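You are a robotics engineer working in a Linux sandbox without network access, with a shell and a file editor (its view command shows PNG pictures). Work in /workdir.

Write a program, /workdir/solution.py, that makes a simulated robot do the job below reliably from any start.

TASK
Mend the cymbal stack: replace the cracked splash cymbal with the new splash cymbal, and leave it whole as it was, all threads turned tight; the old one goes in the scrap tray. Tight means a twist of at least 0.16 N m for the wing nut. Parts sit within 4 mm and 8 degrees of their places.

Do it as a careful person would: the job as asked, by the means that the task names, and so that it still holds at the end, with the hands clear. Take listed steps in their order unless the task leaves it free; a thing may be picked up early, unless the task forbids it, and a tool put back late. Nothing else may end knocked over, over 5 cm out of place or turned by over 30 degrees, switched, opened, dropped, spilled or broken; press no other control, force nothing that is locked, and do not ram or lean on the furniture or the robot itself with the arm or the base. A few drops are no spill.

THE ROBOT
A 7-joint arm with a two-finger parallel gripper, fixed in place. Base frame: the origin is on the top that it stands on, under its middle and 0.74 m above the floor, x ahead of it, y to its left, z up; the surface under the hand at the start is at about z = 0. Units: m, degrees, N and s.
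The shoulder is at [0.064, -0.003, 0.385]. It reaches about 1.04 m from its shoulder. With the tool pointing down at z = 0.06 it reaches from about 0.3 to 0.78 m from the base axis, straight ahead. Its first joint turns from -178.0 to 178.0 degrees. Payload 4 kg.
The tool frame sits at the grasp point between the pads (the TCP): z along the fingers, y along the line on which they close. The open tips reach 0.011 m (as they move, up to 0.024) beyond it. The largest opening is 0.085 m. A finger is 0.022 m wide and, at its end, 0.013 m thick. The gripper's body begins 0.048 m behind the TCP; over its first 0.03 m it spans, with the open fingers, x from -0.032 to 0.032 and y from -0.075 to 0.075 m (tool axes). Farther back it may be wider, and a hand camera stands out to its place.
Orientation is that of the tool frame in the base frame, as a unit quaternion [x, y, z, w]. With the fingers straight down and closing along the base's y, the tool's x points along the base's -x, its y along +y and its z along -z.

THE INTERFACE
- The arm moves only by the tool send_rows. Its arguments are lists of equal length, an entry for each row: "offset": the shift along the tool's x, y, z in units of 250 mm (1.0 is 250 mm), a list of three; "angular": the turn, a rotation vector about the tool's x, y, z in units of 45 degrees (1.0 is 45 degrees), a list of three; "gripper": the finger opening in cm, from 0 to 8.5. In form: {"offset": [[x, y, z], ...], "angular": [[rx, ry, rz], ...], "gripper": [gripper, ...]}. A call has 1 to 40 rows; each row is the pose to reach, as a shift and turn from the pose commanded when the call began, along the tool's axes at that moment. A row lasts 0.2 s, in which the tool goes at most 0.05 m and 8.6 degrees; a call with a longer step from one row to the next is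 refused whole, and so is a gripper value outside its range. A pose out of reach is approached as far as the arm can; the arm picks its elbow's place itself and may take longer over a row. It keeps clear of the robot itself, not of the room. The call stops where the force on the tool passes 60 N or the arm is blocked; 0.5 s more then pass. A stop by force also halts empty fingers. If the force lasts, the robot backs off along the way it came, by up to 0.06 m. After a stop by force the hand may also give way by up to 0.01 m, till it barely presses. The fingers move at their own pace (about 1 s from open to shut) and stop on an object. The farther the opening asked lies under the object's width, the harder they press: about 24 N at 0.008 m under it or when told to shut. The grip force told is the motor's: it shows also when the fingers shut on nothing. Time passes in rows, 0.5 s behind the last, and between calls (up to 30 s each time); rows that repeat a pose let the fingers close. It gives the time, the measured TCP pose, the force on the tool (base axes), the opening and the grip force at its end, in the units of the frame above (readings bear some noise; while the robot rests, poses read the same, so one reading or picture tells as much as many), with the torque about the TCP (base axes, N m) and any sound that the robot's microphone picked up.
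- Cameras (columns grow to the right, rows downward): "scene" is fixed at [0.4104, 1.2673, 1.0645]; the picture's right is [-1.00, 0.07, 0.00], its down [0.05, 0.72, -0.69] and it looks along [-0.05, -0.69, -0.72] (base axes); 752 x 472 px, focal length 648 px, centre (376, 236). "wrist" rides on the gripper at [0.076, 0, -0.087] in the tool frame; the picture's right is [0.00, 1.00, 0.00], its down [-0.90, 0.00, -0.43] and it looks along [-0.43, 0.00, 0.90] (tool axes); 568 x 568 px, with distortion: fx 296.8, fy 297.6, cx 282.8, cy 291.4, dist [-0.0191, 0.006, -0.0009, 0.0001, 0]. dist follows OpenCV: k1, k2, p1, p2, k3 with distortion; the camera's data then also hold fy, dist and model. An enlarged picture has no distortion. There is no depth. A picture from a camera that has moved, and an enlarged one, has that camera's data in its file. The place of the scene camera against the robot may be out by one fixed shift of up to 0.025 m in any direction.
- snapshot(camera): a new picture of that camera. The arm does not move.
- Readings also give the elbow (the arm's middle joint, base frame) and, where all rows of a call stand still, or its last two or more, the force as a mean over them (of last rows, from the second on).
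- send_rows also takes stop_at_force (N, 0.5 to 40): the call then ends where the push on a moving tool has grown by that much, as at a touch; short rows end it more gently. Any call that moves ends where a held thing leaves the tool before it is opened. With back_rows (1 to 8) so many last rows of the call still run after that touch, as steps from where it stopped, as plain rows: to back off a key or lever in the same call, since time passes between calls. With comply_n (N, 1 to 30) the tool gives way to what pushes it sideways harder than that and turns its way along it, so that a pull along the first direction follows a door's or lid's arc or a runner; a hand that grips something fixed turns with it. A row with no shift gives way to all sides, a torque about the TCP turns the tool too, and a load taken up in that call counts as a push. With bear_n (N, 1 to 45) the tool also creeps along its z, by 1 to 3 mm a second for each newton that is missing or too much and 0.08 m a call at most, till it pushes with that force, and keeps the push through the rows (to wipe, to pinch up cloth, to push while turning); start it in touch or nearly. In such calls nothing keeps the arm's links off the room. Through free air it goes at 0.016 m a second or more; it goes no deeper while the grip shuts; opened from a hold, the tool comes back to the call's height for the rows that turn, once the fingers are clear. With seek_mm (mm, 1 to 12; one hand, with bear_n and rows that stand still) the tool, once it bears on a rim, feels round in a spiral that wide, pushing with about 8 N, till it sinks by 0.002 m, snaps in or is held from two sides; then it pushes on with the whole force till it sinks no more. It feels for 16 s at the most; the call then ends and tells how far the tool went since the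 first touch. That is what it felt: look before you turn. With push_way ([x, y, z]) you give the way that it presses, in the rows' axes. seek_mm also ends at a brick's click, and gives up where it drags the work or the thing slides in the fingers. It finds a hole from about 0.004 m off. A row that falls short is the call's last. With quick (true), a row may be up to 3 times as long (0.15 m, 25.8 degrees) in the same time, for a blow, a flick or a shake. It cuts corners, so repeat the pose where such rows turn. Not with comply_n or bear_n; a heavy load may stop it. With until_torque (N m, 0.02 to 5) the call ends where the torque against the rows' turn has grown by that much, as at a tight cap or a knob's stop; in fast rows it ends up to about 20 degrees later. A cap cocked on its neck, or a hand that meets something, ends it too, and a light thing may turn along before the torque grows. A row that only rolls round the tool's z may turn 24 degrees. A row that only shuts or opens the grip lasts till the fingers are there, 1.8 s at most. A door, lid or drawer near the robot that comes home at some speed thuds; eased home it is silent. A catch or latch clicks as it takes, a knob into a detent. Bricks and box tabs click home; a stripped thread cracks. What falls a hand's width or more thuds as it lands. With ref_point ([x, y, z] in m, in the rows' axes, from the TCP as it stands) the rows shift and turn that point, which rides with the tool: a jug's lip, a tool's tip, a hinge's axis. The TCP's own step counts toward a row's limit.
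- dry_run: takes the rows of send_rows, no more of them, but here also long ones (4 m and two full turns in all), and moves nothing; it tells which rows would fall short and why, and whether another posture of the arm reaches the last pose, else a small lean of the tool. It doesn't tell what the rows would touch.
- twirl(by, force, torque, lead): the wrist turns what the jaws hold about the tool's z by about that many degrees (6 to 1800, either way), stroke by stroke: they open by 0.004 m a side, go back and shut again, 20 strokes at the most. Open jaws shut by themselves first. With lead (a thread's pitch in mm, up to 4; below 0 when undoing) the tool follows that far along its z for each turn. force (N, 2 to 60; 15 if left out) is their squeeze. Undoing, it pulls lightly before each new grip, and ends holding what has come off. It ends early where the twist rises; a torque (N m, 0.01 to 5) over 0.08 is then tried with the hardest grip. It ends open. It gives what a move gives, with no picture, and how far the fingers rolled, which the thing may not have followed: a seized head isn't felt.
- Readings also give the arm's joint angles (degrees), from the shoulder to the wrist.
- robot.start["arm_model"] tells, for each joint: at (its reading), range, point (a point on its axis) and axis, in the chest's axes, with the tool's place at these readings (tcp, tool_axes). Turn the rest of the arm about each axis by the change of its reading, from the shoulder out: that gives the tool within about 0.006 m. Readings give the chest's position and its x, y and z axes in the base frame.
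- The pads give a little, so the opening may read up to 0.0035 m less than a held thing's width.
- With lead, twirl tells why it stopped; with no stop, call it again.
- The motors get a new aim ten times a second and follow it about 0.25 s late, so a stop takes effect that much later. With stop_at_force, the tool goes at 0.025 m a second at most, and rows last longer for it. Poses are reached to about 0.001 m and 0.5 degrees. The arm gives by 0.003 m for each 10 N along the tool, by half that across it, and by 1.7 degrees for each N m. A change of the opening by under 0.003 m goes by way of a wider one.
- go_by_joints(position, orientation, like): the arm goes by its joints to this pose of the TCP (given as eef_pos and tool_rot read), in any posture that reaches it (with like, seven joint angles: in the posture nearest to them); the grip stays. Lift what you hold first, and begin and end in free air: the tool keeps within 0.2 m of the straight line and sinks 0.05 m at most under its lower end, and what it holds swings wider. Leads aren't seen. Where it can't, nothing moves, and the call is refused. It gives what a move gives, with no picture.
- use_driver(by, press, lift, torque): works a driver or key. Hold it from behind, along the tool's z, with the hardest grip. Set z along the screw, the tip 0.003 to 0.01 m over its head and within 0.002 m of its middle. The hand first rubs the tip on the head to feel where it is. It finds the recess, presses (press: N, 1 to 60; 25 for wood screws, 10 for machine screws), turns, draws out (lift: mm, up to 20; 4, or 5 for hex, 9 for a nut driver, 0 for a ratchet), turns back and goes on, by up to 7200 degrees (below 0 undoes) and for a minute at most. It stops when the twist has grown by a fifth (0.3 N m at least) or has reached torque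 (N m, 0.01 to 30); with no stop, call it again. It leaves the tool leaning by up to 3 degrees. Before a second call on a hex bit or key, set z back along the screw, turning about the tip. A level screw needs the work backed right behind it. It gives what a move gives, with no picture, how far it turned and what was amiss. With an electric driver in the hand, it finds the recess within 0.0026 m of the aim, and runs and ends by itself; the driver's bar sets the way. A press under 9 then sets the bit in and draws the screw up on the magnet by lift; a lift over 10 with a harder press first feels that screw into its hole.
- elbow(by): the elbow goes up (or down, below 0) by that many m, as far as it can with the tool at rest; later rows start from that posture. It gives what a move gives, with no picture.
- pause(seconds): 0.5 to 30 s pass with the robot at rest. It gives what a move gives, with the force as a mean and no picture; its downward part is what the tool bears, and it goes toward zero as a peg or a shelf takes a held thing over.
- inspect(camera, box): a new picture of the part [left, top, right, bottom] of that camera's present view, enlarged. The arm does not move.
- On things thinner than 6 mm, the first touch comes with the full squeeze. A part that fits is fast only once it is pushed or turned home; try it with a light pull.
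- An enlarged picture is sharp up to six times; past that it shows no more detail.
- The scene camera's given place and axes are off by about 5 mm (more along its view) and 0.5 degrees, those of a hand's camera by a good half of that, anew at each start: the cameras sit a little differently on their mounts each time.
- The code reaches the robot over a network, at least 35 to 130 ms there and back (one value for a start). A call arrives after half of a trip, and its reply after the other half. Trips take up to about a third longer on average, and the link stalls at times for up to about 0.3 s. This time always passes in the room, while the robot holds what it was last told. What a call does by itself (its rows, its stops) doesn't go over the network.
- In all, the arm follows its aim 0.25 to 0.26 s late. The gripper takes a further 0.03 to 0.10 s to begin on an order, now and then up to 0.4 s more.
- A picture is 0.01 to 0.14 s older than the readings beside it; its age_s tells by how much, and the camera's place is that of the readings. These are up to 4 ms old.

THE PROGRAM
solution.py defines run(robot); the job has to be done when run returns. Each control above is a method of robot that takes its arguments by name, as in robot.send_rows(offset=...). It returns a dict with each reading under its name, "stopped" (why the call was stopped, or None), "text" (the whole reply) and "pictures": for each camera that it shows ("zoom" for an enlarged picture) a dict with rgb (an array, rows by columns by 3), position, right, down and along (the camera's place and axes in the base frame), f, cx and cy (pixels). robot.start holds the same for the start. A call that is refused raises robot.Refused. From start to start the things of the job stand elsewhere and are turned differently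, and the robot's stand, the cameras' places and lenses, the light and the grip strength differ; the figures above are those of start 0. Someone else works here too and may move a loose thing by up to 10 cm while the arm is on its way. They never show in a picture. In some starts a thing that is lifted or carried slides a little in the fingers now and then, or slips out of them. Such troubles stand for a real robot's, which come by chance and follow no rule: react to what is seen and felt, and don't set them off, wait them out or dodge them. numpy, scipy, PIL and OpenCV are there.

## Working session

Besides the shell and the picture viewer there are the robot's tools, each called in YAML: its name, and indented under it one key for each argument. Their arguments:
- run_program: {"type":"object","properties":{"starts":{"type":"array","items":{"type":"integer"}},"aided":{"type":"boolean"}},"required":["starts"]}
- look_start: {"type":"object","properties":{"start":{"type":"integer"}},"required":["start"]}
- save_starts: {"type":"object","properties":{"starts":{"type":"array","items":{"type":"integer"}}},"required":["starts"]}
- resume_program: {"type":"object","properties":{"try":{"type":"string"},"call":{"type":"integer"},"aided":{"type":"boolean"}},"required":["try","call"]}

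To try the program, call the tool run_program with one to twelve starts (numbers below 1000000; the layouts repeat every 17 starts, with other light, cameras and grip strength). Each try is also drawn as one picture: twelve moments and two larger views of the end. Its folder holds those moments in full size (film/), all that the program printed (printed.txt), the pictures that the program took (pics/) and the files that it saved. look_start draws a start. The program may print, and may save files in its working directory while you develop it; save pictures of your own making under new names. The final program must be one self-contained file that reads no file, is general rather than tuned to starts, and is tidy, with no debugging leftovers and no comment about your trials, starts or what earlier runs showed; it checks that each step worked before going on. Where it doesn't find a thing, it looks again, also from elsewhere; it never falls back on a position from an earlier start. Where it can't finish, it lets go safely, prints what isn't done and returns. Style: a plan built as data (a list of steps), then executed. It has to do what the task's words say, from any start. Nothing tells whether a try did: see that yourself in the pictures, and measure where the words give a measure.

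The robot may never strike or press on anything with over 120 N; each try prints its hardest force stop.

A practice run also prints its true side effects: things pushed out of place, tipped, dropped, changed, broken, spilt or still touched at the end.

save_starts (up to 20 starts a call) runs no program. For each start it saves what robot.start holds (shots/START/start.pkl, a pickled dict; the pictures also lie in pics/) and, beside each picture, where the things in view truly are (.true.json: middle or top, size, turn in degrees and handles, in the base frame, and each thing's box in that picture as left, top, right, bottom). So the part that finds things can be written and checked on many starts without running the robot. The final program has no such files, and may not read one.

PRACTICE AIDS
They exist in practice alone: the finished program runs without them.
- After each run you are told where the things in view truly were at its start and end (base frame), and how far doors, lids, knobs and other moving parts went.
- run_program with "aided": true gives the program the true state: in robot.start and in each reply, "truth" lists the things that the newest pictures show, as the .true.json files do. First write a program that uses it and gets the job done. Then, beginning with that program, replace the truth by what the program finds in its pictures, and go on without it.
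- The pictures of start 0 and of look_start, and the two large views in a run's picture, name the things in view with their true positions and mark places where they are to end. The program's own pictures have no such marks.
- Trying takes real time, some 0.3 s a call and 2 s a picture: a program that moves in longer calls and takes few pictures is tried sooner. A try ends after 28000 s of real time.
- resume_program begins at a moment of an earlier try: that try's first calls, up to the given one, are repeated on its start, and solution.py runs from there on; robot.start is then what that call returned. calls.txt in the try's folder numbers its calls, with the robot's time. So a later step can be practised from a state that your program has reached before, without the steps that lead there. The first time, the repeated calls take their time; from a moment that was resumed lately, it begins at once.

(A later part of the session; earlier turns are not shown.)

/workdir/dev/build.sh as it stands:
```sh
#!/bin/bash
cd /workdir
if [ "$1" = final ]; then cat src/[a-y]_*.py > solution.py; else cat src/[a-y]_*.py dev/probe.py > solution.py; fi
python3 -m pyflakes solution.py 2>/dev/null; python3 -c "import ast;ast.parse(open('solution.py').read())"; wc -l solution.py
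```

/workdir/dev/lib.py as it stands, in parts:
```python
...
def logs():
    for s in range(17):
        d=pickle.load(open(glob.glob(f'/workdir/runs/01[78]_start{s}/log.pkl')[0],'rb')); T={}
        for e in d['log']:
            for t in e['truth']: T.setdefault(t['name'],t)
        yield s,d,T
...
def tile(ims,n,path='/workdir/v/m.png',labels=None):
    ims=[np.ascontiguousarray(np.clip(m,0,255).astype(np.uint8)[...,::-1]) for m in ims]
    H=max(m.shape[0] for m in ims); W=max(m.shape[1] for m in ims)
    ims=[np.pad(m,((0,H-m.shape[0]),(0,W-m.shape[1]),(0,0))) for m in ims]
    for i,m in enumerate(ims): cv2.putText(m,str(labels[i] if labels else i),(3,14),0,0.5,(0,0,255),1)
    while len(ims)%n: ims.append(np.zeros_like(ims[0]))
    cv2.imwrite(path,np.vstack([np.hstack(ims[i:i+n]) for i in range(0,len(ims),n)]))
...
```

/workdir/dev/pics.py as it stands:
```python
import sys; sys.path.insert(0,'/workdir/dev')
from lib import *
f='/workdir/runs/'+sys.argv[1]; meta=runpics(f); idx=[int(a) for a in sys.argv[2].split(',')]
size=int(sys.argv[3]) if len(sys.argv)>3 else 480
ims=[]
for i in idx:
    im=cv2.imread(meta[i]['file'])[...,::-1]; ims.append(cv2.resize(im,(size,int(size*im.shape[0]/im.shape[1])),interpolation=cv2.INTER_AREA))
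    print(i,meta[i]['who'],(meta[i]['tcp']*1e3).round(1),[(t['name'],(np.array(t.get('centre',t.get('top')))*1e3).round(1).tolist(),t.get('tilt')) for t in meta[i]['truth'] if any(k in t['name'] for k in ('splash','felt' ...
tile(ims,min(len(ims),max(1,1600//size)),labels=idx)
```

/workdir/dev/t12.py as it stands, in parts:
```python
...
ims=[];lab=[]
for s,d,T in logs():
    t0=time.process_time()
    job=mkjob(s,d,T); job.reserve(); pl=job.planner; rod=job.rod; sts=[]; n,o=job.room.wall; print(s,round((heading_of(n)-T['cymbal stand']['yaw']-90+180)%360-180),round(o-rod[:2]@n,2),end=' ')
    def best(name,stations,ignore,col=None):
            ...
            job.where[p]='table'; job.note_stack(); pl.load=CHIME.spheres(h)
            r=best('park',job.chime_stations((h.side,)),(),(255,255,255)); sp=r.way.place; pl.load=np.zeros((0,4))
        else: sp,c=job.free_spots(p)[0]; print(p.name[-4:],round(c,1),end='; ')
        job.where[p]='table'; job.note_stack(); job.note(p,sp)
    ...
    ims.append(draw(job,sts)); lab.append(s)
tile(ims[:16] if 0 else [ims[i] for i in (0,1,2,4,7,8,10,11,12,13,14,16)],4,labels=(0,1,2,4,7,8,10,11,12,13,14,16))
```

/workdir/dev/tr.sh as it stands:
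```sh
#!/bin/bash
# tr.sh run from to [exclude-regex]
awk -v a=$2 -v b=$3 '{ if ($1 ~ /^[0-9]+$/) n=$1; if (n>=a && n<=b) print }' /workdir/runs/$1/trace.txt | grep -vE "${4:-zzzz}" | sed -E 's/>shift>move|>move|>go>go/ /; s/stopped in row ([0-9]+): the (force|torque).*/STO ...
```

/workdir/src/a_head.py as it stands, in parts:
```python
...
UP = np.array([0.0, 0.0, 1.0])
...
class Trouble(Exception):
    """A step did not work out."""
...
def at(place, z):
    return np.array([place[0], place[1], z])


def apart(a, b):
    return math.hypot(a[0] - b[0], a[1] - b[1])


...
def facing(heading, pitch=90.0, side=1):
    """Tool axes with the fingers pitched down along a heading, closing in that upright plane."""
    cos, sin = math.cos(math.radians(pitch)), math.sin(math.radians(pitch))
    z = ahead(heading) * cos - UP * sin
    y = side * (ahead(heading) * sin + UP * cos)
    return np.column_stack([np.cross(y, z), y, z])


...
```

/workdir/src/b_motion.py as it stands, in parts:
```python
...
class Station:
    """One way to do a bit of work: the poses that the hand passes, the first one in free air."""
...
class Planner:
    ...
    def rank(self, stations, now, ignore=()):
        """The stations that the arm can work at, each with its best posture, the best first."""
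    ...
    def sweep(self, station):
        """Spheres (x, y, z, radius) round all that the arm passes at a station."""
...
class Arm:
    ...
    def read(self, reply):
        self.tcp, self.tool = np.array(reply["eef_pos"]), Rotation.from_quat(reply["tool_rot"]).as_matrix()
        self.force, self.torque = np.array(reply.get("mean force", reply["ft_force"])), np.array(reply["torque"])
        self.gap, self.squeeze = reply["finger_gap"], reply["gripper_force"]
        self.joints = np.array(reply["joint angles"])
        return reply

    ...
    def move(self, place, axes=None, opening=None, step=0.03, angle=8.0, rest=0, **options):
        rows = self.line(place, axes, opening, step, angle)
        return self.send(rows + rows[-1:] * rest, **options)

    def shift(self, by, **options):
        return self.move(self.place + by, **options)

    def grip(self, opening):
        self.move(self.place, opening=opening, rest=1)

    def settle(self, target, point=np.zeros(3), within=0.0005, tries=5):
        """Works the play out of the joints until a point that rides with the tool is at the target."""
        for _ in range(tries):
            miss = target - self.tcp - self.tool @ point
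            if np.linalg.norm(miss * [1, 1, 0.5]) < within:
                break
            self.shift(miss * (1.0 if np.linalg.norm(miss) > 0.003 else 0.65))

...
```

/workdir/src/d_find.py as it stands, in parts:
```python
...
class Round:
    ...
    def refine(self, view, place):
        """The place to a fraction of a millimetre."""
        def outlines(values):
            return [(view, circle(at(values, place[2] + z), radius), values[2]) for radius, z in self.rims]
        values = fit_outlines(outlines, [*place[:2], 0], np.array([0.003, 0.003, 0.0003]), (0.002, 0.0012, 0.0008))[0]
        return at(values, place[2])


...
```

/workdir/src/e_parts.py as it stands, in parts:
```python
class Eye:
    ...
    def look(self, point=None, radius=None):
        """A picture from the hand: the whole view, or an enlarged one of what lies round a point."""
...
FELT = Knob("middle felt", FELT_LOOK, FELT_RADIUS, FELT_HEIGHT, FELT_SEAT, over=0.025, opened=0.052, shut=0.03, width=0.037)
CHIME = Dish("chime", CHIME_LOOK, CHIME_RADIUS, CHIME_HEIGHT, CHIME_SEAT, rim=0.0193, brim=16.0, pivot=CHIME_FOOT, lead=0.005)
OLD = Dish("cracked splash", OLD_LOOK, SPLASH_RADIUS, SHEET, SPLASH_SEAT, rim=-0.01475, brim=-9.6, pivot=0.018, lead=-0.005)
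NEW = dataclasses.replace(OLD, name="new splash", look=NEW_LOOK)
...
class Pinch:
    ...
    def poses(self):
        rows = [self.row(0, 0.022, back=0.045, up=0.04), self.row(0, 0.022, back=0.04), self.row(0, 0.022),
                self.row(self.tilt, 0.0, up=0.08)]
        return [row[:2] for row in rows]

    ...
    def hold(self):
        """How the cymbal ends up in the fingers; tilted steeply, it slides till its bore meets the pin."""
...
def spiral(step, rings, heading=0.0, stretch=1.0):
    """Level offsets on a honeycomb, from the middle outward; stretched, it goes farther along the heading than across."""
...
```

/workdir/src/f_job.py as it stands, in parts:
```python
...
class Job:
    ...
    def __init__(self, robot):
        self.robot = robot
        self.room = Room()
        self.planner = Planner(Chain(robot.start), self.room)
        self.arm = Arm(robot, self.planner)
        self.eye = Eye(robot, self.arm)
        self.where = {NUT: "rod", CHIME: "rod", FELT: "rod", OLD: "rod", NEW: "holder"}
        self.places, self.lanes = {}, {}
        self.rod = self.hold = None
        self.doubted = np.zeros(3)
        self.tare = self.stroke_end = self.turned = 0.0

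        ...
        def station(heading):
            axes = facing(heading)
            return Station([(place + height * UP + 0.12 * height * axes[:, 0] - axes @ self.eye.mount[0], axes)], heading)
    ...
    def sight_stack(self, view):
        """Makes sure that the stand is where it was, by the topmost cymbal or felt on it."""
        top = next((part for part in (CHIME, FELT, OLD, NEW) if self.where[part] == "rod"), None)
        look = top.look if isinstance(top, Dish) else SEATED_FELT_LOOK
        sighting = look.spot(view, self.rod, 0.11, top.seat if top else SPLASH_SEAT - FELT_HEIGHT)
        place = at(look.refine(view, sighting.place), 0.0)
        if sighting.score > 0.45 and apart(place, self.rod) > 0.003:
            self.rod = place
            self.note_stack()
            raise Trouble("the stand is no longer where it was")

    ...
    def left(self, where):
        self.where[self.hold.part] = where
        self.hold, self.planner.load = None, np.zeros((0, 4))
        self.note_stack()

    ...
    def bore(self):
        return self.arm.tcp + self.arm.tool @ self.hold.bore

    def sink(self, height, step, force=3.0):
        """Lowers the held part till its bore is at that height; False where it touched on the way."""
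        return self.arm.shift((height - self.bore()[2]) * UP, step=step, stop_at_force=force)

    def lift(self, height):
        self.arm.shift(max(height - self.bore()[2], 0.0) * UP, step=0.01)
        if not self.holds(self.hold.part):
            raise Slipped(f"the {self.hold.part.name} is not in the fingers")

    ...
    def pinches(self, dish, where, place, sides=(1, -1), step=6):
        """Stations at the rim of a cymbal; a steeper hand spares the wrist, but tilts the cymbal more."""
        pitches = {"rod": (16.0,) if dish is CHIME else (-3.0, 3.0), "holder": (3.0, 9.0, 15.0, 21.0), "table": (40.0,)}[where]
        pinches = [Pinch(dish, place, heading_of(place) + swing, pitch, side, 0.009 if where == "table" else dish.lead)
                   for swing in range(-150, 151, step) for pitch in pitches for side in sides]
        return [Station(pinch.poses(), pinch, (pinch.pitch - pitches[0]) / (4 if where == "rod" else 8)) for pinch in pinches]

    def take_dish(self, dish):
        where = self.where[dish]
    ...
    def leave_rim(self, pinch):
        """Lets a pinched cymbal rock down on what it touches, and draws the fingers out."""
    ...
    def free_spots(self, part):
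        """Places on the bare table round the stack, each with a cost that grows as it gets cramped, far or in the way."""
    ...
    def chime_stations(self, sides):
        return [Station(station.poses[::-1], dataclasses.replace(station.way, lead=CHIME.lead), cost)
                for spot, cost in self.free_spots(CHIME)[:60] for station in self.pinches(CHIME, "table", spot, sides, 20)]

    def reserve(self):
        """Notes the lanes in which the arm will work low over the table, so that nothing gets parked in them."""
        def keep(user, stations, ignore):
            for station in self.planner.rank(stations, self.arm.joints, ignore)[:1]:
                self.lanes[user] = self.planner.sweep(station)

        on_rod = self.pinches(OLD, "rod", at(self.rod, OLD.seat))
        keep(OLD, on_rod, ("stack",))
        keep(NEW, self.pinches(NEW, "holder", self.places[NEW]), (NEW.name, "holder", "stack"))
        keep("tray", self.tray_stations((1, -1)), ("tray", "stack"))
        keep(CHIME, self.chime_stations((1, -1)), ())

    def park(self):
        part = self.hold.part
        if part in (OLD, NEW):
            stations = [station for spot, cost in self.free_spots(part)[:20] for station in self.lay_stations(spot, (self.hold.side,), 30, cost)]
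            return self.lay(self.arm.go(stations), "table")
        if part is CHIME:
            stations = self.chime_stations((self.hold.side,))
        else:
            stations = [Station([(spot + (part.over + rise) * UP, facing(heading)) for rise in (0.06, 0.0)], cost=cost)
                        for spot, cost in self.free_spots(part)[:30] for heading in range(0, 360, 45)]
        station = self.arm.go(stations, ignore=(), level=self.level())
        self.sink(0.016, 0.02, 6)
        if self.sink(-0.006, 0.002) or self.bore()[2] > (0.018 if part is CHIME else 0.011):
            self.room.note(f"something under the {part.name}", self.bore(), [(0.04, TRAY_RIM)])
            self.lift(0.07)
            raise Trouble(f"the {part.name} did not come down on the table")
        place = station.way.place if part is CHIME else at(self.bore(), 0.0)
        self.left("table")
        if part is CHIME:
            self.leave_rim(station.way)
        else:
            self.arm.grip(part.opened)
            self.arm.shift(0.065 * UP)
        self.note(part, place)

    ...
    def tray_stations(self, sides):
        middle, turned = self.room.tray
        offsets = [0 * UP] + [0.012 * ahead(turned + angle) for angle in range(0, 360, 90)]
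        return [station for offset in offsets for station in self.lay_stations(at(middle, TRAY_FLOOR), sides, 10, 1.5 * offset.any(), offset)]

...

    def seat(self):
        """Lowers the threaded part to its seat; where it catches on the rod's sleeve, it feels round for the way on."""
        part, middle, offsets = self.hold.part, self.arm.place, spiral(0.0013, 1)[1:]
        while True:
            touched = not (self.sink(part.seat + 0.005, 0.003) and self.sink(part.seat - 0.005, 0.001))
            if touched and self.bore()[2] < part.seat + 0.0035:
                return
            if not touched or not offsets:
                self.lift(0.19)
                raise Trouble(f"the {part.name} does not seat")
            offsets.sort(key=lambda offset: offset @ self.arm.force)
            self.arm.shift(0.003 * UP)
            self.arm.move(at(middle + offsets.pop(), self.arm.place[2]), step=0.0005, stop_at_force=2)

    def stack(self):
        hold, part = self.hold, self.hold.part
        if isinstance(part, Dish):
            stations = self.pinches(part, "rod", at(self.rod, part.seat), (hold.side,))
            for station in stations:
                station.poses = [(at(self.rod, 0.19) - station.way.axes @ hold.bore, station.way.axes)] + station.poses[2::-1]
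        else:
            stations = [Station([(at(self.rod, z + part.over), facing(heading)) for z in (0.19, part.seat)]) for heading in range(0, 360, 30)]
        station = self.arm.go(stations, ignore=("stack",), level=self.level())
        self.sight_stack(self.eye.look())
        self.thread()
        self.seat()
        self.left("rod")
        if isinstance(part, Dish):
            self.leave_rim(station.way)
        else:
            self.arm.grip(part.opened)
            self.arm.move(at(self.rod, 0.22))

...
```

```bash
cd /workdir && W=150 dev/tr.sh 022_start33 263 455 'go cost|spot r|settle|twist|grip_anew' | sed 's/attempt>//'
```

```text
263 490 stack [393.5,520.2,260.5] h145 F[-0.5,0.8,-0.8] T0.01 g2.5/29 q[78,64,-1,47,45,93,149] dq0 
264 493 stack [311.4,359.4,211.9] h137 F[0.0,-0.4,-0.9] T-0.03 g2.5/30 q[86,66,0,80,49,97,116] dq0 
265 493 stack>look [311.4,359.4,211.9] h137 F[0.0,-0.4,-0.9] T-0.03 g2.5/30 PIC27
266 493 stack>thread>sh>sight_hold>look [311.4,359.4,211.9] h137 F[0.0,-0.4,-0.9] T-0.03 g2.5/30 PIC28
 sight chime [0.2,-0.1,1.5]
268 496 stack>thread>sink [310.4,360.1,178.8] h137 F[-0.2,0.5,-0.9] T-0.01 g2.5/29 
272 501 stack>thread>sink [310.2,360.8,170.9] h137 F[0.0,0.3,0.4] T0.01 g2.5/30 STOP8
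273 502 stack>thread>lift [310.8,360.8,175.3] h137 F[0.6,-1.2,-0.5] T-0.01 g2.5/30 
275 505 stack>thread>sink [310.1,359.8,171.0] h136 F[-0.2,-0.3,-1.2] T0.03 g2.5/30 STOP9
276 506 stack>thread>lift [309.8,359.6,175.0] h138 F[-0.3,0.0,-0.5] T0.0 g2.5/30 
282 513 stack>thread>sink [310.7,359.2,171.0] h137 F[-0.7,-0.3,0.6] T-0.02 g2.5/30 STOP9
283 514 stack>thread>lift [312.0,358.6,176.5] h137 F[0.4,-0.4,-1.5] T0.01 g2.5/30 
285 517 stack>thread>sink [310.6,361.0,171.0] h138 F[-0.4,0.3,0.1] T0.0 g2.5/29 STOP8
286 517 stack>thread>lift [311.6,360.4,176.3] h138 F[-0.1,-0.1,-1.6] T0.0 g2.5/30 
289 521 stack>thread>sink [311.0,362.6,170.9] h137 F[0.5,0.8,0.5] T0.01 g2.5/29 STOP8
290 522 stack>thread>lift [310.9,362.1,175.0] h139 F[0.9,0.3,-1.3] T0.04 g2.5/29 
293 526 stack>thread>sink [309.7,362.2,171.3] h138 F[0.6,-0.2,1.0] T0.0 g2.5/30 STOP8
294 527 stack>thread>lift [309.7,362.0,175.6] h138 F[0.0,-0.1,-0.8] T0.02 g2.5/29 
297 531 stack>thread>sink [308.6,360.9,171.0] h138 F[-0.1,0.7,-0.6] T-0.02 g2.5/30 STOP8
298 532 stack>thread>lift [310.0,361.4,176.9] h138 F[0.2,0.7,-1.7] T0.0 g2.5/30 
304 540 stack>thread>sink [308.2,359.3,171.2] h138 F[-1.9,0.5,1.0] T-0.02 g2.5/29 STOP8
305 540 stack>thread>lift [308.1,358.9,175.5] h138 F[0.5,0.5,-2.5] T-0.01 g2.5/30 
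307 543 stack>thread>sink [309.3,358.3,171.1] h137 F[0.7,0.0,0.5] T-0.04 g2.5/29 STOP8
308 544 stack>thread>lift [309.2,358.0,175.5] h138 F[-0.8,0.1,-1.5] T0.0 g2.5/30 
312 550 stack>thread>sink [312.8,359.1,164.6] h137 F[0.8,0.2,-1.4] T-0.01 g2.5/29 
313 550 stack>thread>felt_lies_flat>sh>sight_hold>look [312.8,359.1,164.6] h137 F[0.8,0.2,-1.4] T-0.01 g2.5/29 PIC29
 sight chime [-0.3,0.1,-0.5]
314 552 stack>seat>sink [312.8,359.1,150.2] h137 F[-0.7,-0.3,-0.7] T-0.02 g2.5/29 STOP6
315 553 stack>seat [312.7,358.9,153.5] h137 F[-0.5,-0.2,-0.9] T0.02 g2.5/30 
316 554 stack>seat [312.4,359.4,152.7] h137 F[1.0,0.2,-1.7] T0.02 g2.5/30 STOP3
317 556 stack>seat>sink [312.4,359.2,150.6] h137 F[-0.2,-0.1,1.0] T0.02 g2.5/30 STOP2
318 557 stack>seat [312.6,358.8,153.2] h137 F[1.6,1.3,-1.2] T0.1 g2.5/30 
319 558 stack>seat [312.6,358.4,153.3] h137 F[0.7,0.8,-1.0] T0.08 g2.5/30 STOP3
320 560 stack>seat>sink [311.9,358.7,149.9] h137 F[-0.5,0.0,1.3] T0.01 g2.5/30 STOP2
321 560 stack>seat [312.3,358.5,152.9] h137 F[0.5,0.0,-0.5] T0.0 g2.5/30 
322 562 stack>seat [312.3,359.4,152.3] h137 F[0.3,0.7,-1.5] T-0.01 g2.5/30 
323 563 stack>seat>sink [312.2,359.6,148.4] h137 F[2.6,0.8,-0.7] T0.13 g2.5/30 
324 565 stack>seat>sink [312.5,359.7,142.9] h137 F[0.8,0.9,0.3] T0.01 g2.5/30 STOP8
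325 568 stack>leave_rim [283.2,385.3,149.5] h137 F[0.1,0.3,0.6] T0.01 g22.0/0 
326 569 stack>leave_rim [282.8,385.0,192.6] h137 F[0.4,0.7,0.0] T-0.01 g22.0/0 
327 571 take_knob>locate>look_down [283.0,385.6,260.5] h137 F[0.1,-0.2,0.4] T-0.04 g22.0/0 q[88,63,-4,75,49,105,119] dq0 
328 573 take_knob>locate>look_down [396.0,291.2,210.4] h119 F[-0.2,-1.0,-0.4] T0.01 g22.0/0 q[54,51,-5,78,27,83,136] dq3 
329 575 take_knob>locate>look_down [548.6,217.7,251.0] h90 F[0.2,0.0,-0.2] T-0.02 g22.0/0 q[22,38,-3,81,2,61,155] dq3 
330 575 take_knob>locate>look_down>look [548.6,217.7,251.0] h90 F[0.2,0.0,-0.2] T-0.02 g22.0/0 PIC30
331 577 take_knob [548.3,217.6,250.5] h90 F[0.2,0.1,0.2] T0.02 g35.9/0 
332 584 take_knob [511.5,218.8,92.2] h-24 F[0.3,-0.4,0.5] T-0.01 g35.9/0 q[25,50,-1,95,1,36,39] dq1 
333 584 take_knob>confirm>look [511.5,218.8,92.2] h-24 F[0.3,-0.4,0.5] T-0.01 g35.9/0 PIC31
334 585 take_knob [511.9,217.0,57.2] h-24 F[0.1,-0.2,-0.1] T0.01 g35.9/0 
335 587 take_knob [510.7,217.9,26.8] h-24 F[0.3,0.4,-0.4] T-0.03 g35.9/0 
337 590 take_knob>shut_on>grip [511.1,217.6,26.9] h-24 F[-0.1,-0.1,0.0] T-0.04 g21.9/35 
338 592 take_knob>lift [511.1,216.9,102.5] h-24 F[-0.2,-0.8,-0.4] T0.02 g21.9/35 
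339 594 set_nut_on [511.6,216.7,259.7] h-24 F[0.2,0.2,-1.3] T-0.01 g21.9/36 q[24,34,-3,88,2,59,39] dq1 
340 596 set_nut_on [357.6,316.8,216.9] h30 F[0.8,0.9,-0.3] T0.0 g21.9/35 q[31,32,-22,104,16,46,58] dq0 
341 596 set_nut_on>look [357.6,316.8,216.9] h30 F[0.8,0.9,-0.3] T0.0 g21.9/35 PIC32
346 601 set_nut_on>thread>sh>sight_hold>look [357.6,316.9,216.8] h30 F[-0.2,0.3,-0.4] T-0.02 g21.9/35 PIC33
 sight wing nut [-0.1,0.3,-0.4]
347 603 set_nut_on>thread>sink [357.2,317.4,182.7] h30 F[-0.9,-0.2,-2.1] T0.02 g21.9/35 
351 608 set_nut_on>thread>sink [357.7,316.8,176.6] h30 F[0.0,0.6,-0.2] T0.0 g21.9/35 STOP7
352 608 set_nut_on>thread>lift [357.8,317.8,180.6] h30 F[-1.1,-0.9,-1.1] T-0.03 g21.9/35 
354 611 set_nut_on>thread>sink [357.7,315.4,176.6] h30 F[0.4,-0.4,0.5] T0.01 g21.9/35 STOP6
355 612 set_nut_on>thread>lift [357.6,315.6,180.4] h30 F[0.0,0.3,-0.5] T0.02 g21.9/35 
361 618 set_nut_on>thread>sink [358.2,315.3,176.6] h30 F[0.3,-0.2,0.5] T-0.02 g21.9/34 STOP7
362 619 set_nut_on>thread>lift [358.2,315.2,180.6] h30 F[0.8,0.0,-0.3] T0.01 g21.9/35 
368 625 set_nut_on>thread>sink [359.4,316.6,173.2] h30 F[0.8,0.0,-0.7] T0.01 g21.9/35 
369 627 set_nut_on>sink [360.2,317.2,170.0] h30 F[1.1,-0.1,0.7] T-0.02 g21.9/34 STOP5
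370 632 start_thread>wind>roll [359.7,317.4,169.3] h-150 F[0.2,1.2,3.6] T0.02 g21.9/35 
371 634 start_thread>nut_is_fast [359.7,317.4,169.3] h-150 F[-0.3,1.3,4.1] T0.04 g21.9/35 
372 635 start_thread>nut_is_fast [359.7,317.4,169.3] h-150 F[0.6,2.6,0.3] T0.0 g21.9/35 
373 636 start_thread>nut_is_fast [359.7,317.4,169.3] h-150 F[-0.3,2.6,4.8] T-0.01 g21.9/35 
378 646 tighten>wind>roll [360.3,316.4,167.1] h-150 F[3.2,-1.4,-0.2] T0.01 g21.9/35 
383 656 tighten>wind>roll [360.2,316.5,166.1] h-151 F[2.5,-3.3,0.2] T0.01 g22.0/35 
388 667 tighten>wind>roll [360.2,317.0,165.4] h-151 F[2.6,-2.1,-0.3] T0.02 g22.2/35 
393 677 tighten>wind>roll [360.0,317.2,165.1] h-150 F[-0.3,-1.6,0.3] T0.0 g21.9/34 
398 686 tighten>wind>roll [359.7,317.6,164.5] h-150 F[-2.4,-0.7,-0.1] T-0.01 g20.5/35 
403 696 tighten>wind>roll [360.0,317.0,163.6] h-150 F[1.4,-3.5,0.1] T0.0 g20.3/34 
408 709 tighten>wind>roll [360.0,317.1,162.8] h-150 F[0.4,-2.1,0.3] T0.01 g20.6/34 
413 721 tighten>wind>roll [360.0,317.1,162.2] h-150 F[-0.1,-0.2,-0.2] T-0.02 g20.6/35 
418 734 tighten>wind>roll [360.0,317.6,161.4] h-150 F[1.7,0.5,0.0] T0.02 g20.7/35 
423 746 tighten>wind>roll [359.7,317.8,161.6] h-150 F[0.3,-0.1,0.2] T0.02 g20.4/35 
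428 758 tighten>wind>roll [360.3,317.3,161.0] h-150 F[-0.4,0.2,-0.4] T0.03 g20.5/35 STOP18
433 766 tighten>nip_up>wind>roll [360.2,316.4,160.7] h25 F[0.9,0.1,0.1] T0.19 g20.5/35 
438 772 tighten>nip_up>wind>roll [360.2,316.4,160.6] h21 F[0.3,1.0,-0.5] T0.2 g20.5/35 
443 777 tighten>nip_up>wind>roll [360.2,316.5,160.6] h16 F[0.1,0.0,-0.1] T0.26 g20.5/35 
448 783 tighten>back_off>grip [360.2,317.6,161.5] h15 F[-0.0,0.2,0.0] T0.01 g61.7/0 
449 784 tighten>back_off [359.5,317.1,242.1] h15 F[-0.2,-0.4,0.8] T-0.03 g61.7/0 
450 788 check_stack>look_down [285.6,282.2,214.3] h-43 F[-0.6,-0.8,-0.7] T-0.03 g61.7/0 q[30,42,-42,100,31,71,-40] dq2 
451 790 check_stack>look_down [319.1,342.1,297.0] h-120 F[0.0,-0.3,0.7] T0.01 g61.7/0 q[52,23,0,100,0,58,-83] dq0 
452 790 check_stack>look_down>look [319.1,342.1,297.0] h-120 F[0.0,-0.3,0.7] T0.01 g61.7/0 PIC34
```

```bash
cd /workdir && grep -E "sight_stack|spot r19|spot r54|spot r76|TROUBLE" runs/022_start33/trace.txt | head -40; python3 - <<'E'
import json
for s in (33,37):
    print(s,[(m['n'],[round(x*1e3,1) for x in m['rod'][:2]],[t['centre'][:2] for t in m['truth'] if t['name']=='cymbal stand']) for m in json.load(open(f'/workdir/runs/022_start{s}/meta.json')) if m['rod'] and ('stack' in m['who'] or 'nut' in m['who']) and m['cam']=='wrist'])
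E
python3 dev/pics.py 022_start33 16,17,21 520 >/dev/null
```

```text
   spot r54 [373.3, -71.6, 0.0] 0.14 0.0
   spot r54 [357.3, 310.4, 0.0] 0.69 0.0
   spot r54 [361.3, 318.4, 0.0] 0.94 0.0
   spot r76 [245.3, 162.4, 80.5] 0.95 0.0
   spot r76 [245.3, 162.4, 80.5] 0.93 0.0
   spot r54 [361.3, 318.4, 0.0] 0.82 0.0
   spot r54 [361.3, 316.4, 0.0] 0.74 0.0
   spot r54 [361.3, 316.4, 0.0] 0.76 0.0
   spot r54 [361.3, 318.4, 0.0] 0.58 0.0
   spot r54 [361.1, 319.0, 121.0] 0.96 0.0
   spot r76 [623.3, 400.4, 19.5] 0.95 0.0
   spot r76 [245.3, 162.4, 80.5] 0.94 0.0
   spot r19 [357.7, 317.3, 95.5] 0.71 0.0
   TROUBLE ('the stand is no longer where it was',)
   spot r19 [357.5, 317.1, 95.5] 0.68 0.0
   spot r19 [585.8, 192.5, 0.0] 0.86 0.0
   spot r76 [357.5, 317.1, 107.5] 0.65 0.0
   TROUBLE ('the middle felt does not seat',)
   spot r76 [359.5, 315.1, 107.5] 0.66 0.0
   spot r54 [432.7, 494.3, 0.0] 0.94 0.0
   spot r19 [358.5, 317.1, 109.0] 0.75 0.0
   spot r54 [359.5, 317.1, 121.0] 0.63 0.0
   spot r54 [358.0, 317.4, 0.0] 0.90 0.0
33 [(18, [361.1, 318.0], [[0.361, 0.318]]), (171, [360.7, 318.3], [[0.36, 0.317]]), (173, [357.5, 317.1], [[0.36, 0.317]]), (203, [357.5, 317.1], [[0.36, 0.317]]), (236, [357.5, 317.1], [[0.36, 0.317]]), (265, [357.5, 317.1], [[0.36, 0.317]]), (341, [357.5, 317.1], [[0.36, 0.317]])]
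37 [(17, [360.6, 388.9], [[0.361, 0.389]]), (167, [360.7, 388.8], [[0.361, 0.389]]), (189, [360.7, 388.8], [[0.361, 0.389]]), (212, [360.7, 388.8], [[0.361, 0.389]]), (250, [360.7, 388.8], [[0.361, 0.389]])]
```

View /workdir/v/m.png

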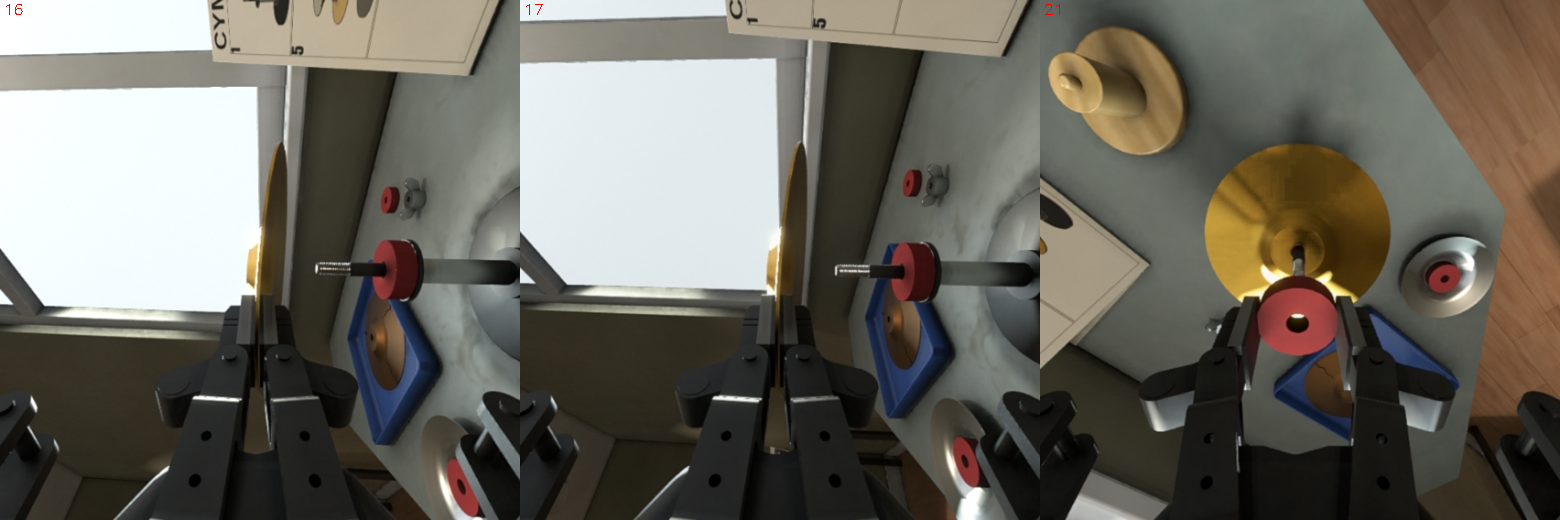

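```bash
cd /workdir && python3 - <<'E'
import json,glob
for f in sorted(glob.glob('/workdir/runs/02[12]_*')):
    M=json.load(open(f+'/meta.json'))
    for m in M:
        if m['who'].startswith(('screw_on','attempt>set_nut_on>look')) and m['cam']=='wrist':
            print(f[-12:],[(t['name'][-5:],t['centre'],t['tilt']) for t in m['truth'] if t['name'] in('cymbal felt','cup chime','cymbal stand','new splash cymbal')])
E
W=150 dev/tr.sh 022_start37 165 275 'go cost|spot r|twist|grip_anew|look|take_' | sed 's/attempt>//'
```

```text
/021_start17 [('stand', [0.361, 0.389, 0.075], 0), ('ymbal', [0.361, 0.389, 0.101], 0), (' felt', [0.361, 0.39, 0.115], 0), ('chime', [0.362, 0.389, 0.131], 0), (' felt', [0.367, 0.388, 0.149], 59)]
/021_start21 [('stand', [0.361, 0.389, 0.075], 0), ('ymbal', [0.361, 0.389, 0.101], 0), ('chime', [0.362, 0.389, 0.131], 0), (' felt', [0.361, 0.389, 0.129], 0)]
/021_start23 [('stand', [0.389, -0.36, 0.075], 0), ('ymbal', [0.389, -0.361, 0.101], 0), ('chime', [0.389, -0.361, 0.131], 0), (' felt', [0.389, -0.36, 0.129], 0)]
/021_start24 [('stand', [0.354, -0.325, 0.075], 0), ('ymbal', [0.354, -0.325, 0.101], 0), ('chime', [0.353, -0.326, 0.131], 0), (' felt', [0.353, -0.326, 0.129], 0)]
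/021_start27 [('stand', [0.12, 0.47, 0.075], 0), ('ymbal', [0.121, 0.471, 0.101], 0), ('chime', [0.119, 0.47, 0.131], 0), (' felt', [0.12, 0.471, 0.129], 0)]
/021_start28 [('stand', [0.318, -0.361, 0.075], 0), ('ymbal', [0.319, -0.361, 0.101], 0), (' felt', [0.318, -0.361, 0.115], 0), ('chime', [0.317, -0.361, 0.131], 0), (' felt', [0.318, -0.361, 0.129], 0)]
/021_start31 [('stand', [0.325, 0.354, 0.075], 0), ('ymbal', [0.325, 0.355, 0.101], 0), ('chime', [0.326, 0.353, 0.131], 0), (' felt', [0.326, 0.353, 0.129], 0)]
/022_start33 [('stand', [0.36, 0.317, 0.075], 0), ('ymbal', [0.359, 0.316, 0.101], 0), ('chime', [0.359, 0.317, 0.131], 0), (' felt', [0.36, 0.317, 0.129], 0)]
/022_start37 [('stand', [0.361, 0.389, 0.075], 0), ('ymbal', [0.361, 0.389, 0.101], 0), (' felt', [0.361, 0.388, 0.115], 0), ('chime', [0.36, 0.389, 0.131], 0), (' felt', [0.361, 0.389, 0.129], 0)]
166 338 stack [292.5,412.7,184.2] h163 F[0.9,0.2,-2.0] T-0.03 g2.5/29 q[91,80,-9,82,72,108,-75] dq2 
 sight new splash [-0.6,0.5,0.0]
169 340 stack>thread>sink [292.3,412.1,150.1] h163 F[0.9,0.4,-1.5] T0.01 g2.5/30 
170 341 stack>thread>settle [292.4,413.0,148.9] h163 F[0.1,0.3,-1.5] T0.03 g2.5/30 
171 345 stack>thread>sink [292.6,412.9,135.3] h163 F[-0.5,-0.7,-1.8] T-0.03 g2.5/29 
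172 347 stack>seat>sink [292.6,412.8,106.3] h161 F[0.6,-0.4,-1.0] T0.0 g2.5/30 
173 349 stack>seat>sink [292.6,412.9,102.0] h163 F[0.2,0.0,0.4] T-0.03 g2.5/30 STOP8
174 353 stack>leave_rim [254.7,425.7,97.0] h163 F[-0.3,-0.1,0.0] T-0.01 g22.1/0 
175 354 stack>leave_rim [250.1,426.4,143.5] h161 F[-0.3,-1.2,0.6] T-0.01 g22.1/0 
187 373 stack [511.6,387.9,260.5] h-30 F[0.7,0.3,0.0] T0.03 g37.4/21 q[40,46,-1,65,1,69,19] dq1 
188 375 stack [361.0,388.9,215.2] h-30 F[0.3,-0.1,0.2] T0.0 g37.4/20 q[50,36,-2,93,2,50,6] dq2 
 sight middle felt [0.4,0.0,-0.9]
191 376 stack>thread>settle [361.0,388.9,215.0] h-30 F[0.0,-0.4,0.5] T0.03 g37.4/21 
192 378 stack>thread>sink [360.7,388.8,179.5] h-30 F[-0.4,0.2,-0.2] T-0.01 g37.4/21 
193 379 stack>thread>settle [360.6,388.4,178.1] h-30 F[0.3,-0.2,-0.7] T-0.01 g37.4/21 
194 383 stack>thread>sink [361.1,388.5,164.4] h-30 F[-0.2,-1.1,-0.4] T-0.02 g37.4/21 
195 385 stack>seat>sink [360.6,388.6,138.0] h-30 F[-0.9,-0.8,-0.2] T-0.03 g37.4/21 
196 387 stack>seat>sink [360.8,388.5,133.2] h-30 F[0.2,0.1,0.2] T0.01 g37.4/21 STOP8
197 388 stack>grip [360.8,388.5,133.2] h-30 F[-0.2,-0.2,-0.1] T-0.04 g52.0/0 
198 389 stack [360.6,389.2,220.7] h-30 F[0.1,-0.2,0.0] T0.04 g52.0/0 
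210 410 stack [365.6,582.6,260.5] h-24 F[-0.8,0.1,-0.8] T-0.03 g2.3/29 q[83,66,2,41,45,90,-23] dq1 
211 413 stack [307.2,420.4,211.7] h-30 F[-0.2,0.7,-0.7] T0.0 g2.3/30 q[91,67,1,77,55,94,-59] dq1 
 sight chime [0.5,0.3,2.3]
214 414 stack>thread>settle [305.0,422.3,211.2] h-30 F[-0.8,0.3,-1.0] T0.0 g2.3/29 
215 416 stack>thread>sink [305.3,422.0,178.2] h-31 F[0.4,-0.1,-1.1] T0.0 g2.3/29 
216 417 stack>thread>settle [304.5,422.2,177.0] h-31 F[-0.3,0.2,-0.8] T0.0 g2.3/29 
217 418 stack>thread>settle [305.1,420.7,176.1] h-30 F[-0.1,0.3,-1.5] T0.03 g2.3/29 
218 418 stack>thread>settle [305.0,422.1,175.9] h-31 F[-0.2,0.2,-0.7] T-0.01 g2.3/29 
219 421 stack>thread>sink [304.7,422.0,165.1] h-31 F[-0.2,0.4,-0.2] T-0.02 g2.3/29 
 sight chime [-0.1,0.2,0.3]
221 424 stack>seat>sink [304.6,422.1,149.8] h-30 F[0.8,0.4,1.4] T0.03 g2.3/29 STOP6
222 425 stack>seat [304.6,421.8,151.9] h-30 F[0.5,-0.2,-1.0] T-0.02 g2.3/30 
223 426 stack>seat [306.1,421.9,151.9] h-30 F[0.0,0.2,-1.1] T-0.01 g2.3/29 
224 427 stack>seat>sink [305.9,422.3,150.3] h-31 F[-1.2,0.5,0.0] T-0.02 g2.3/29 STOP2
225 428 stack>seat [306.0,422.2,152.9] h-31 F[0.2,0.1,-2.1] T0.02 g2.3/29 
226 430 stack>seat [304.2,421.8,153.1] h-31 F[1.4,-0.2,-0.9] T0.01 g2.3/29 STOP6
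227 431 stack>seat>sink [304.6,422.3,149.7] h-31 F[-0.1,0.5,1.0] T-0.02 g2.3/29 STOP2
228 432 stack>seat [304.6,422.1,152.6] h-31 F[0.6,-1.0,-1.0] T-0.02 g2.3/30 
229 433 stack>seat [304.7,422.1,152.8] h-30 F[1.2,-1.0,-1.4] T-0.01 g2.3/29 STOP3
230 435 stack>seat>sink [304.3,421.8,150.0] h-30 F[0.8,-0.8,0.7] T0.0 g2.3/29 STOP2
231 435 stack>seat [304.3,422.0,152.7] h-31 F[0.7,-0.6,-0.9] T-0.03 g2.3/30 
232 437 stack>seat [304.7,420.8,152.8] h-31 F[1.2,0.2,-1.6] T0.02 g2.3/29 
233 438 stack>seat>sink [304.8,421.0,148.2] h-31 F[0.0,0.3,-0.9] T-0.02 g2.3/30 
234 440 stack>seat>sink [305.5,421.0,142.8] h-30 F[-0.5,0.3,1.0] T-0.01 g2.3/29 STOP9
235 443 stack>leave_rim [271.9,440.0,148.6] h-30 F[1.0,-0.3,0.6] T0.01 g22.3/0 
236 444 stack>leave_rim [274.1,440.1,191.9] h-31 F[-0.1,-0.8,-0.4] T-0.03 g22.3/0 
248 468 set_nut_on [534.7,289.1,260.4] h-24 F[-0.6,0.7,-0.4] T0.0 g21.6/35 q[30,40,-2,75,2,65,33] dq1 
249 469 set_nut_on [360.3,388.8,217.5] h-15 F[-1.2,-0.3,-0.7] T0.05 g21.6/35 q[50,36,-3,93,2,51,21] dq3 
 sight wing nut [0.3,-0.1,-0.4]
256 476 set_nut_on>thread>sink [360.4,388.6,182.3] h-15 F[-0.5,-1.0,-0.7] T-0.02 g21.6/34 
257 477 set_nut_on>thread>settle [360.5,388.7,181.6] h-15 F[0.1,0.6,-0.2] T0.01 g21.6/34 
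258 478 set_nut_on>thread>settle [360.6,388.8,181.7] h-15 F[1.5,0.7,-0.7] T0.03 g21.6/35 
259 478 set_nut_on>thread>settle [361.5,388.7,180.1] h-15 F[0.0,0.1,-0.1] T-0.03 g21.6/35 
260 479 set_nut_on>thread>settle [360.5,388.6,180.1] h-15 F[0.5,0.0,0.4] T0.02 g21.6/34 
261 481 set_nut_on>thread>sink [361.1,389.1,172.8] h-15 F[0.6,0.1,-0.6] T0.0 g21.6/35 
262 482 set_nut_on>sink [360.8,388.6,170.2] h-15 F[-0.3,-0.2,-1.2] T-0.01 g21.6/35 STOP4
263 488 start_thread>wind>roll [360.7,388.6,169.4] h165 F[-2.9,-0.4,3.8] T0.05 g21.6/35 
264 489 start_thread>nut_is_fast [360.7,388.6,169.4] h165 F[-3.1,-0.8,3.2] T0.0 g21.6/35 
265 490 start_thread>nut_is_fast [360.7,388.6,169.4] h165 F[-2.9,-0.2,1.0] T0.02 g21.6/34 
266 492 start_thread>nut_is_fast [360.7,388.6,169.4] h165 F[-2.6,1.0,-3.7] T-0.03 g21.6/35 
267 493 start_thread>nut_is_fast [360.7,388.6,169.4] h165 F[-1.6,-1.0,3.0] T-0.05 g21.6/35 
272 502 tighten>wind>roll [360.9,388.7,167.4] h165 F[-1.4,-2.2,-0.4] T-0.03 g20.4/35 
```

```bash
cd /workdir && python3 - <<'E'
p='src/f_job.py'; s=open(p).read()
def rep(a,b):
    global s
    assert s.count(a)==1,(s.count(a),a)
    s=s.replace(a,b)
rep("self.places, self.lanes = {}, {}","self.places, self.lanes, self.sides = {}, {}, {}")
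rep('''        place = at(look.refine(view, sighting.place), 0.0)
        if sighting.score > 0.45 and apart(place, self.rod) > 0.003:
            self.rod = place
''','''        if sighting.score > 0.45 and apart(sighting.place, self.rod) > 0.006:
            self.rod = at(look.refine(self.eye.look(sighting.place, 1.4 * look.rims[0][0]), sighting.place), 0.0)
''')
rep('''        return [Station(pinch.poses(), pinch, (pinch.pitch - pitches[0]) / (4 if where == "rod" else 8)) for pinch in pinches]
''','''        return [Station(pinch.poses(), pinch, (pinch.pitch - pitches[0]) / (4 if where == "rod" else 8)
                        + 3 * (pinch.side != self.sides.get(dish, pinch.side))) for pinch in pinches]
''')
a=s.index("    def reserve(self):"); b=s.index("    def park(self):")
s=s[:a]+'''    def knob_stations(self, part):
        return [Station([(spot + (part.over + rise) * UP, facing(heading)) for rise in (0.06, 0.0)], cost=cost)
                for spot, cost in self.free_spots(part)[:30] for heading in range(0, 360, 45)]

    def lane(self, station):
        return np.vstack([self.planner.sweep(station), [*station.way.place, station.way.dish.radius]])

    def reserve(self):
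        """Chooses which way up the hand takes each cymbal, and notes the lanes in which nothing should be parked."""
        def ends(dish, sides):
            yield self.pinches(dish, "rod", at(self.rod, dish.seat), sides), ("stack",)
            if dish is OLD:
                yield self.tray_stations(sides), ("tray", "stack")
            elif dish is NEW:
                yield self.pinches(NEW, "holder", self.places[NEW], sides), (NEW.name, "holder", "stack")
            else:
                yield self.chime_stations(sides), ()

        for dish in (OLD, NEW, CHIME):
            options = [sum((self.planner.rank(stations, self.arm.joints, ignore)[:1] for stations, ignore in ends(dish, [side])), [])
                       for side in (1, -1)]
            best = min(options, key=lambda option: (-len(option), sum(station.cost for station in option)))
            if best:
                self.sides[dish], self.lanes[dish] = best[0].way.side, np.vstack([self.lane(station) for station in best])

'''+s[b:]
rep('''        if part is CHIME:
            stations = self.chime_stations((self.hold.side,))
        else:
            stations = [Station([(spot + (part.over + rise) * UP, facing(heading)) for rise in (0.06, 0.0)], cost=cost)
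                        for spot, cost in self.free_spots(part)[:30] for heading in range(0, 360, 45)]
''','''        stations = self.chime_stations((self.hold.side,)) if part is CHIME else self.knob_stations(part)
''')
rep('''        if part is CHIME:
            self.leave_rim(station.way)
        else:
            self.arm.grip(part.opened)
            self.arm.shift(0.065 * UP)
''','''        if part is CHIME:
            self.lanes[part] = self.lane(station)
            self.leave_rim(station.way)
        else:
            self.arm.grip(part.opened)
            self.arm.shift(0.065 * UP)
''')
a=s.index("    def seat(self):"); b=s.index("    def stack(self):")
s=s[:a]+'''    def centre(self):
        """Feels for the rod on all sides of the bore, and gives the place of the TCP that has it in the middle."""
        middle, across = self.arm.tcp, self.arm.tool[:, 0]
        for way in (np.cross(UP, across), across):
            self.arm.settle(middle)
            start, touches = self.arm.place, []
            for sense in (1, -1):
                self.arm.move(start + 0.004 * sense * way, step=0.0006, stop_at_force=2)
                touches.append(self.arm.tcp)
            middle = middle + way * ((np.mean(touches, axis=0) - middle) @ way)
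        return middle

    def seat(self):
        """Lowers the threaded part to its seat; where it catches on the rod's sleeve, it feels round for the way on."""
        part, middle = self.hold.part, None
        for offset in spiral(0.0008, 1):
            if self.sink(part.seat + 0.005, 0.003) and self.sink(part.seat - 0.005, 0.001):
                break
            if self.bore()[2] < part.seat + 0.0035:
                return
            self.arm.shift(0.003 * UP)
            middle = self.centre() if middle is None else middle
            self.arm.settle(middle + offset, within=0.0004)
        self.lift(0.19)
        raise Trouble(f"the {part.name} does not seat")

'''+s[b:]
rep('''        self.seat()
        self.left("rod")
''','''        self.seat()
        if part is FELT:
            self.rod = at((self.rod + self.bore()) / 2, 0.0)
        self.left("rod")
''')
open(p,'w').write(s)
t=open('dev/t12.py').read()
t=t.replace("else: sp,c=job.free_spots(p)[0]; print(p.name[-4:],round(c,1),end='; ')","else: sp=at(best(p.name[-4:],job.knob_stations(p),()).poses[0][0],0)")
t=t.replace("sp=r.way.place;","sp=r.way.place; job.lanes[CHIME]=job.lane(r);")
t=t.replace("for s,d,T in logs():\n","for s,d,T in logs():\n    if s%2!=int(sys.argv[1]): continue\n").replace("tile(ims[:16] if 0 else [ims[i] for i in (0,1,2,4,7,8,10,11,12,13,14,16)],4,labels=(0,1,2,4,7,8,10,11,12,13,14,16))","tile(ims,3,f'/workdir/v/m{sys.argv[1]}.png',labels=lab)")
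open('dev/t12.py','w').write(t)
E
dev/build.sh; export OMP_NUM_THREADS=1; (python3 dev/t12.py 0 > /tmp/a0 2>&1 &); python3 dev/t12.py 1; sleep 25; cat /tmp/a0
```

```text
1656 solution.py
1 0 0.35  nut 1.1 ; chime 0.2 p16s-1; park 5.6 p40s-1; felt 3.7 ; old 0.8 p-3s-1; tray 1.4 p22s-1; new 0.9 p3s-1; put 0.5 p-3s-1; rechime 0.4 p40s-1; 21s
3 0 0.36  nut 0.8 ; chime 0.4 p16s-1; park 5.2 p40s-1; felt 3.5 ; old 3.4 p-3s-1; tray 0.6 p22s-1; new 2.2 p9s-1; put 3.4 p-3s-1; rechime 0.4 p40s-1; 25s
5 0 0.35  nut 0.6 ; chime 0.2 p16s-1; park 4.7 p40s-1; felt 3.2 ; old 1.4 p-3s-1; tray 1.0 p22s-1; new 1.3 p3s-1; put 1.3 p-3s-1; rechime 0.4 p40s-1; 22s
7 0 0.35  nut 0.7 ; chime 0.5 p16s1; park 9.2 p40s1; felt 1.6 ; old 0.8 p-3s-1; tray 0.2 p22s-1; new 0.9 p3s-1; put 0.4 p-3s-1; rechime 4.5 p40s1; 24s
9 0 0.35  nut 2.4 ; chime 0.4 p16s-1; park 4.2 p40s-1; felt 3.7 ; old 4.1 p3s1; tray 0.8 p22s1; new 5.4 p21s1; put 4.1 p3s1; rechime 0.4 p40s-1; 20s
11 0 0.35  nut 1.2 ; chime 0.2 p16s-1; park 3.7 p40s-1; felt 4.4 ; old 0.8 p-3s-1; tray 0.3 p22s-1; new 0.9 p3s-1; put 0.4 p-3s-1; rechime 0.4 p40s-1; 22s
13 -1 0.36  nut 0.7 ; chime 0.4 p16s-1; park 4.5 p40s-1; felt 2.2 ; old 3.4 p-3s-1; tray 0.5 p22s-1; new 2.2 p9s-1; put 3.4 p-3s-1; rechime 0.4 p40s-1; 26s
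15 -1 0.35  nut 3.0 ; chime 0.3 p16s-1; park 5.0 p40s-1; felt 3.9 ; old 2.3 p-3s-1; tray 0.2 p22s-1; new 2.5 p9s-1; put 2.3 p-3s-1; rechime 0.4 p40s-1; 19s
0 0 0.35  nut 0.6 ; chime 0.4 p16s-1; park 10.3 p40s-1; felt 1.8 ; old 3.4 p-3s-1; tray 0.4 p22s-1; new 6.5 p21s-1; put 3.4 p-3s-1; rechime 0.4 p40s-1; 23s
2 -1 0.35  nut 2.9 ; chime 0.4 p16s-1; park 4.2 p40s-1; felt 4.0 ; old 3.4 p-3s-1; tray 0.9 p22s-1; new 3.2 p15s-1; put 3.4 p-3s-1; rechime 0.4 p40s-1; 21s
4 0 0.35  nut 1.6 ; chime 0.4 p16s-1; park 4.3 p40s-1; felt 4.1 ; old 4.8 p-3s1; tray 1.0 p22s1; new 6.4 p21s1; put 4.8 p-3s1; rechime 0.4 p40s-1; 20s
6 0 0.35  nut 1.8 ; chime 0.5 p16s1; park 9.9 p40s1; felt 3.5 ; old 0.8 p-3s-1; tray 0.3 p22s-1; new 0.9 p3s-1; put 0.4 p-3s-1; rechime 6.1 p40s1; 25s
8 -1 0.35  nut 1.9 ; chime 0.2 p16s-1; park 3.5 p40s-1; felt 4.5 ; old 0.8 p-3s-1; tray 0.2 p22s-1; new 1.2 p3s-1; put 0.5 p-3s-1; rechime 0.4 p40s-1; 20s
10 -1 0.36  nut 2.8 ; chime 0.2 p16s-1; park 8.7 p40s-1; felt 3.3 ; old 0.8 p-3s-1; tray 8.9 p17s-1; new 1.0 p3s-1; put 0.4 p-3s-1; rechime 4.9 p40s-1; 25s
12 0 0.36  nut 0.8 ; chime 0.2 p16s-1; park 4.1 p40s-1; felt 3.5 ; old 1.4 p-3s-1; tray 0.8 p22s-1; new 2.0 p9s-1; put 1.4 p-3s-1; rechime 0.4 p40s-1; 24s
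14 0 0.35  nut 1.6 ; chime 0.8 p16s-1; park 3.7 p40s-1; felt 4.2 ; old 4.8 p3s-1; tray 0.6 p22s-1; new 2.2 p9s-1; put 4.8 p3s-1; rechime 0.4 p40s-1; 21s
16 0 0.35  nut 0.6 ; chime 0.3 p16s-1; park 4.7 p40s-1; felt 3.0 ; old 2.3 p-3s-1; tray 0.2 p22s-1; new 1.5 p3s-1; put 2.3 p-3s-1; rechime 0.4 p40s-1; 21s
```

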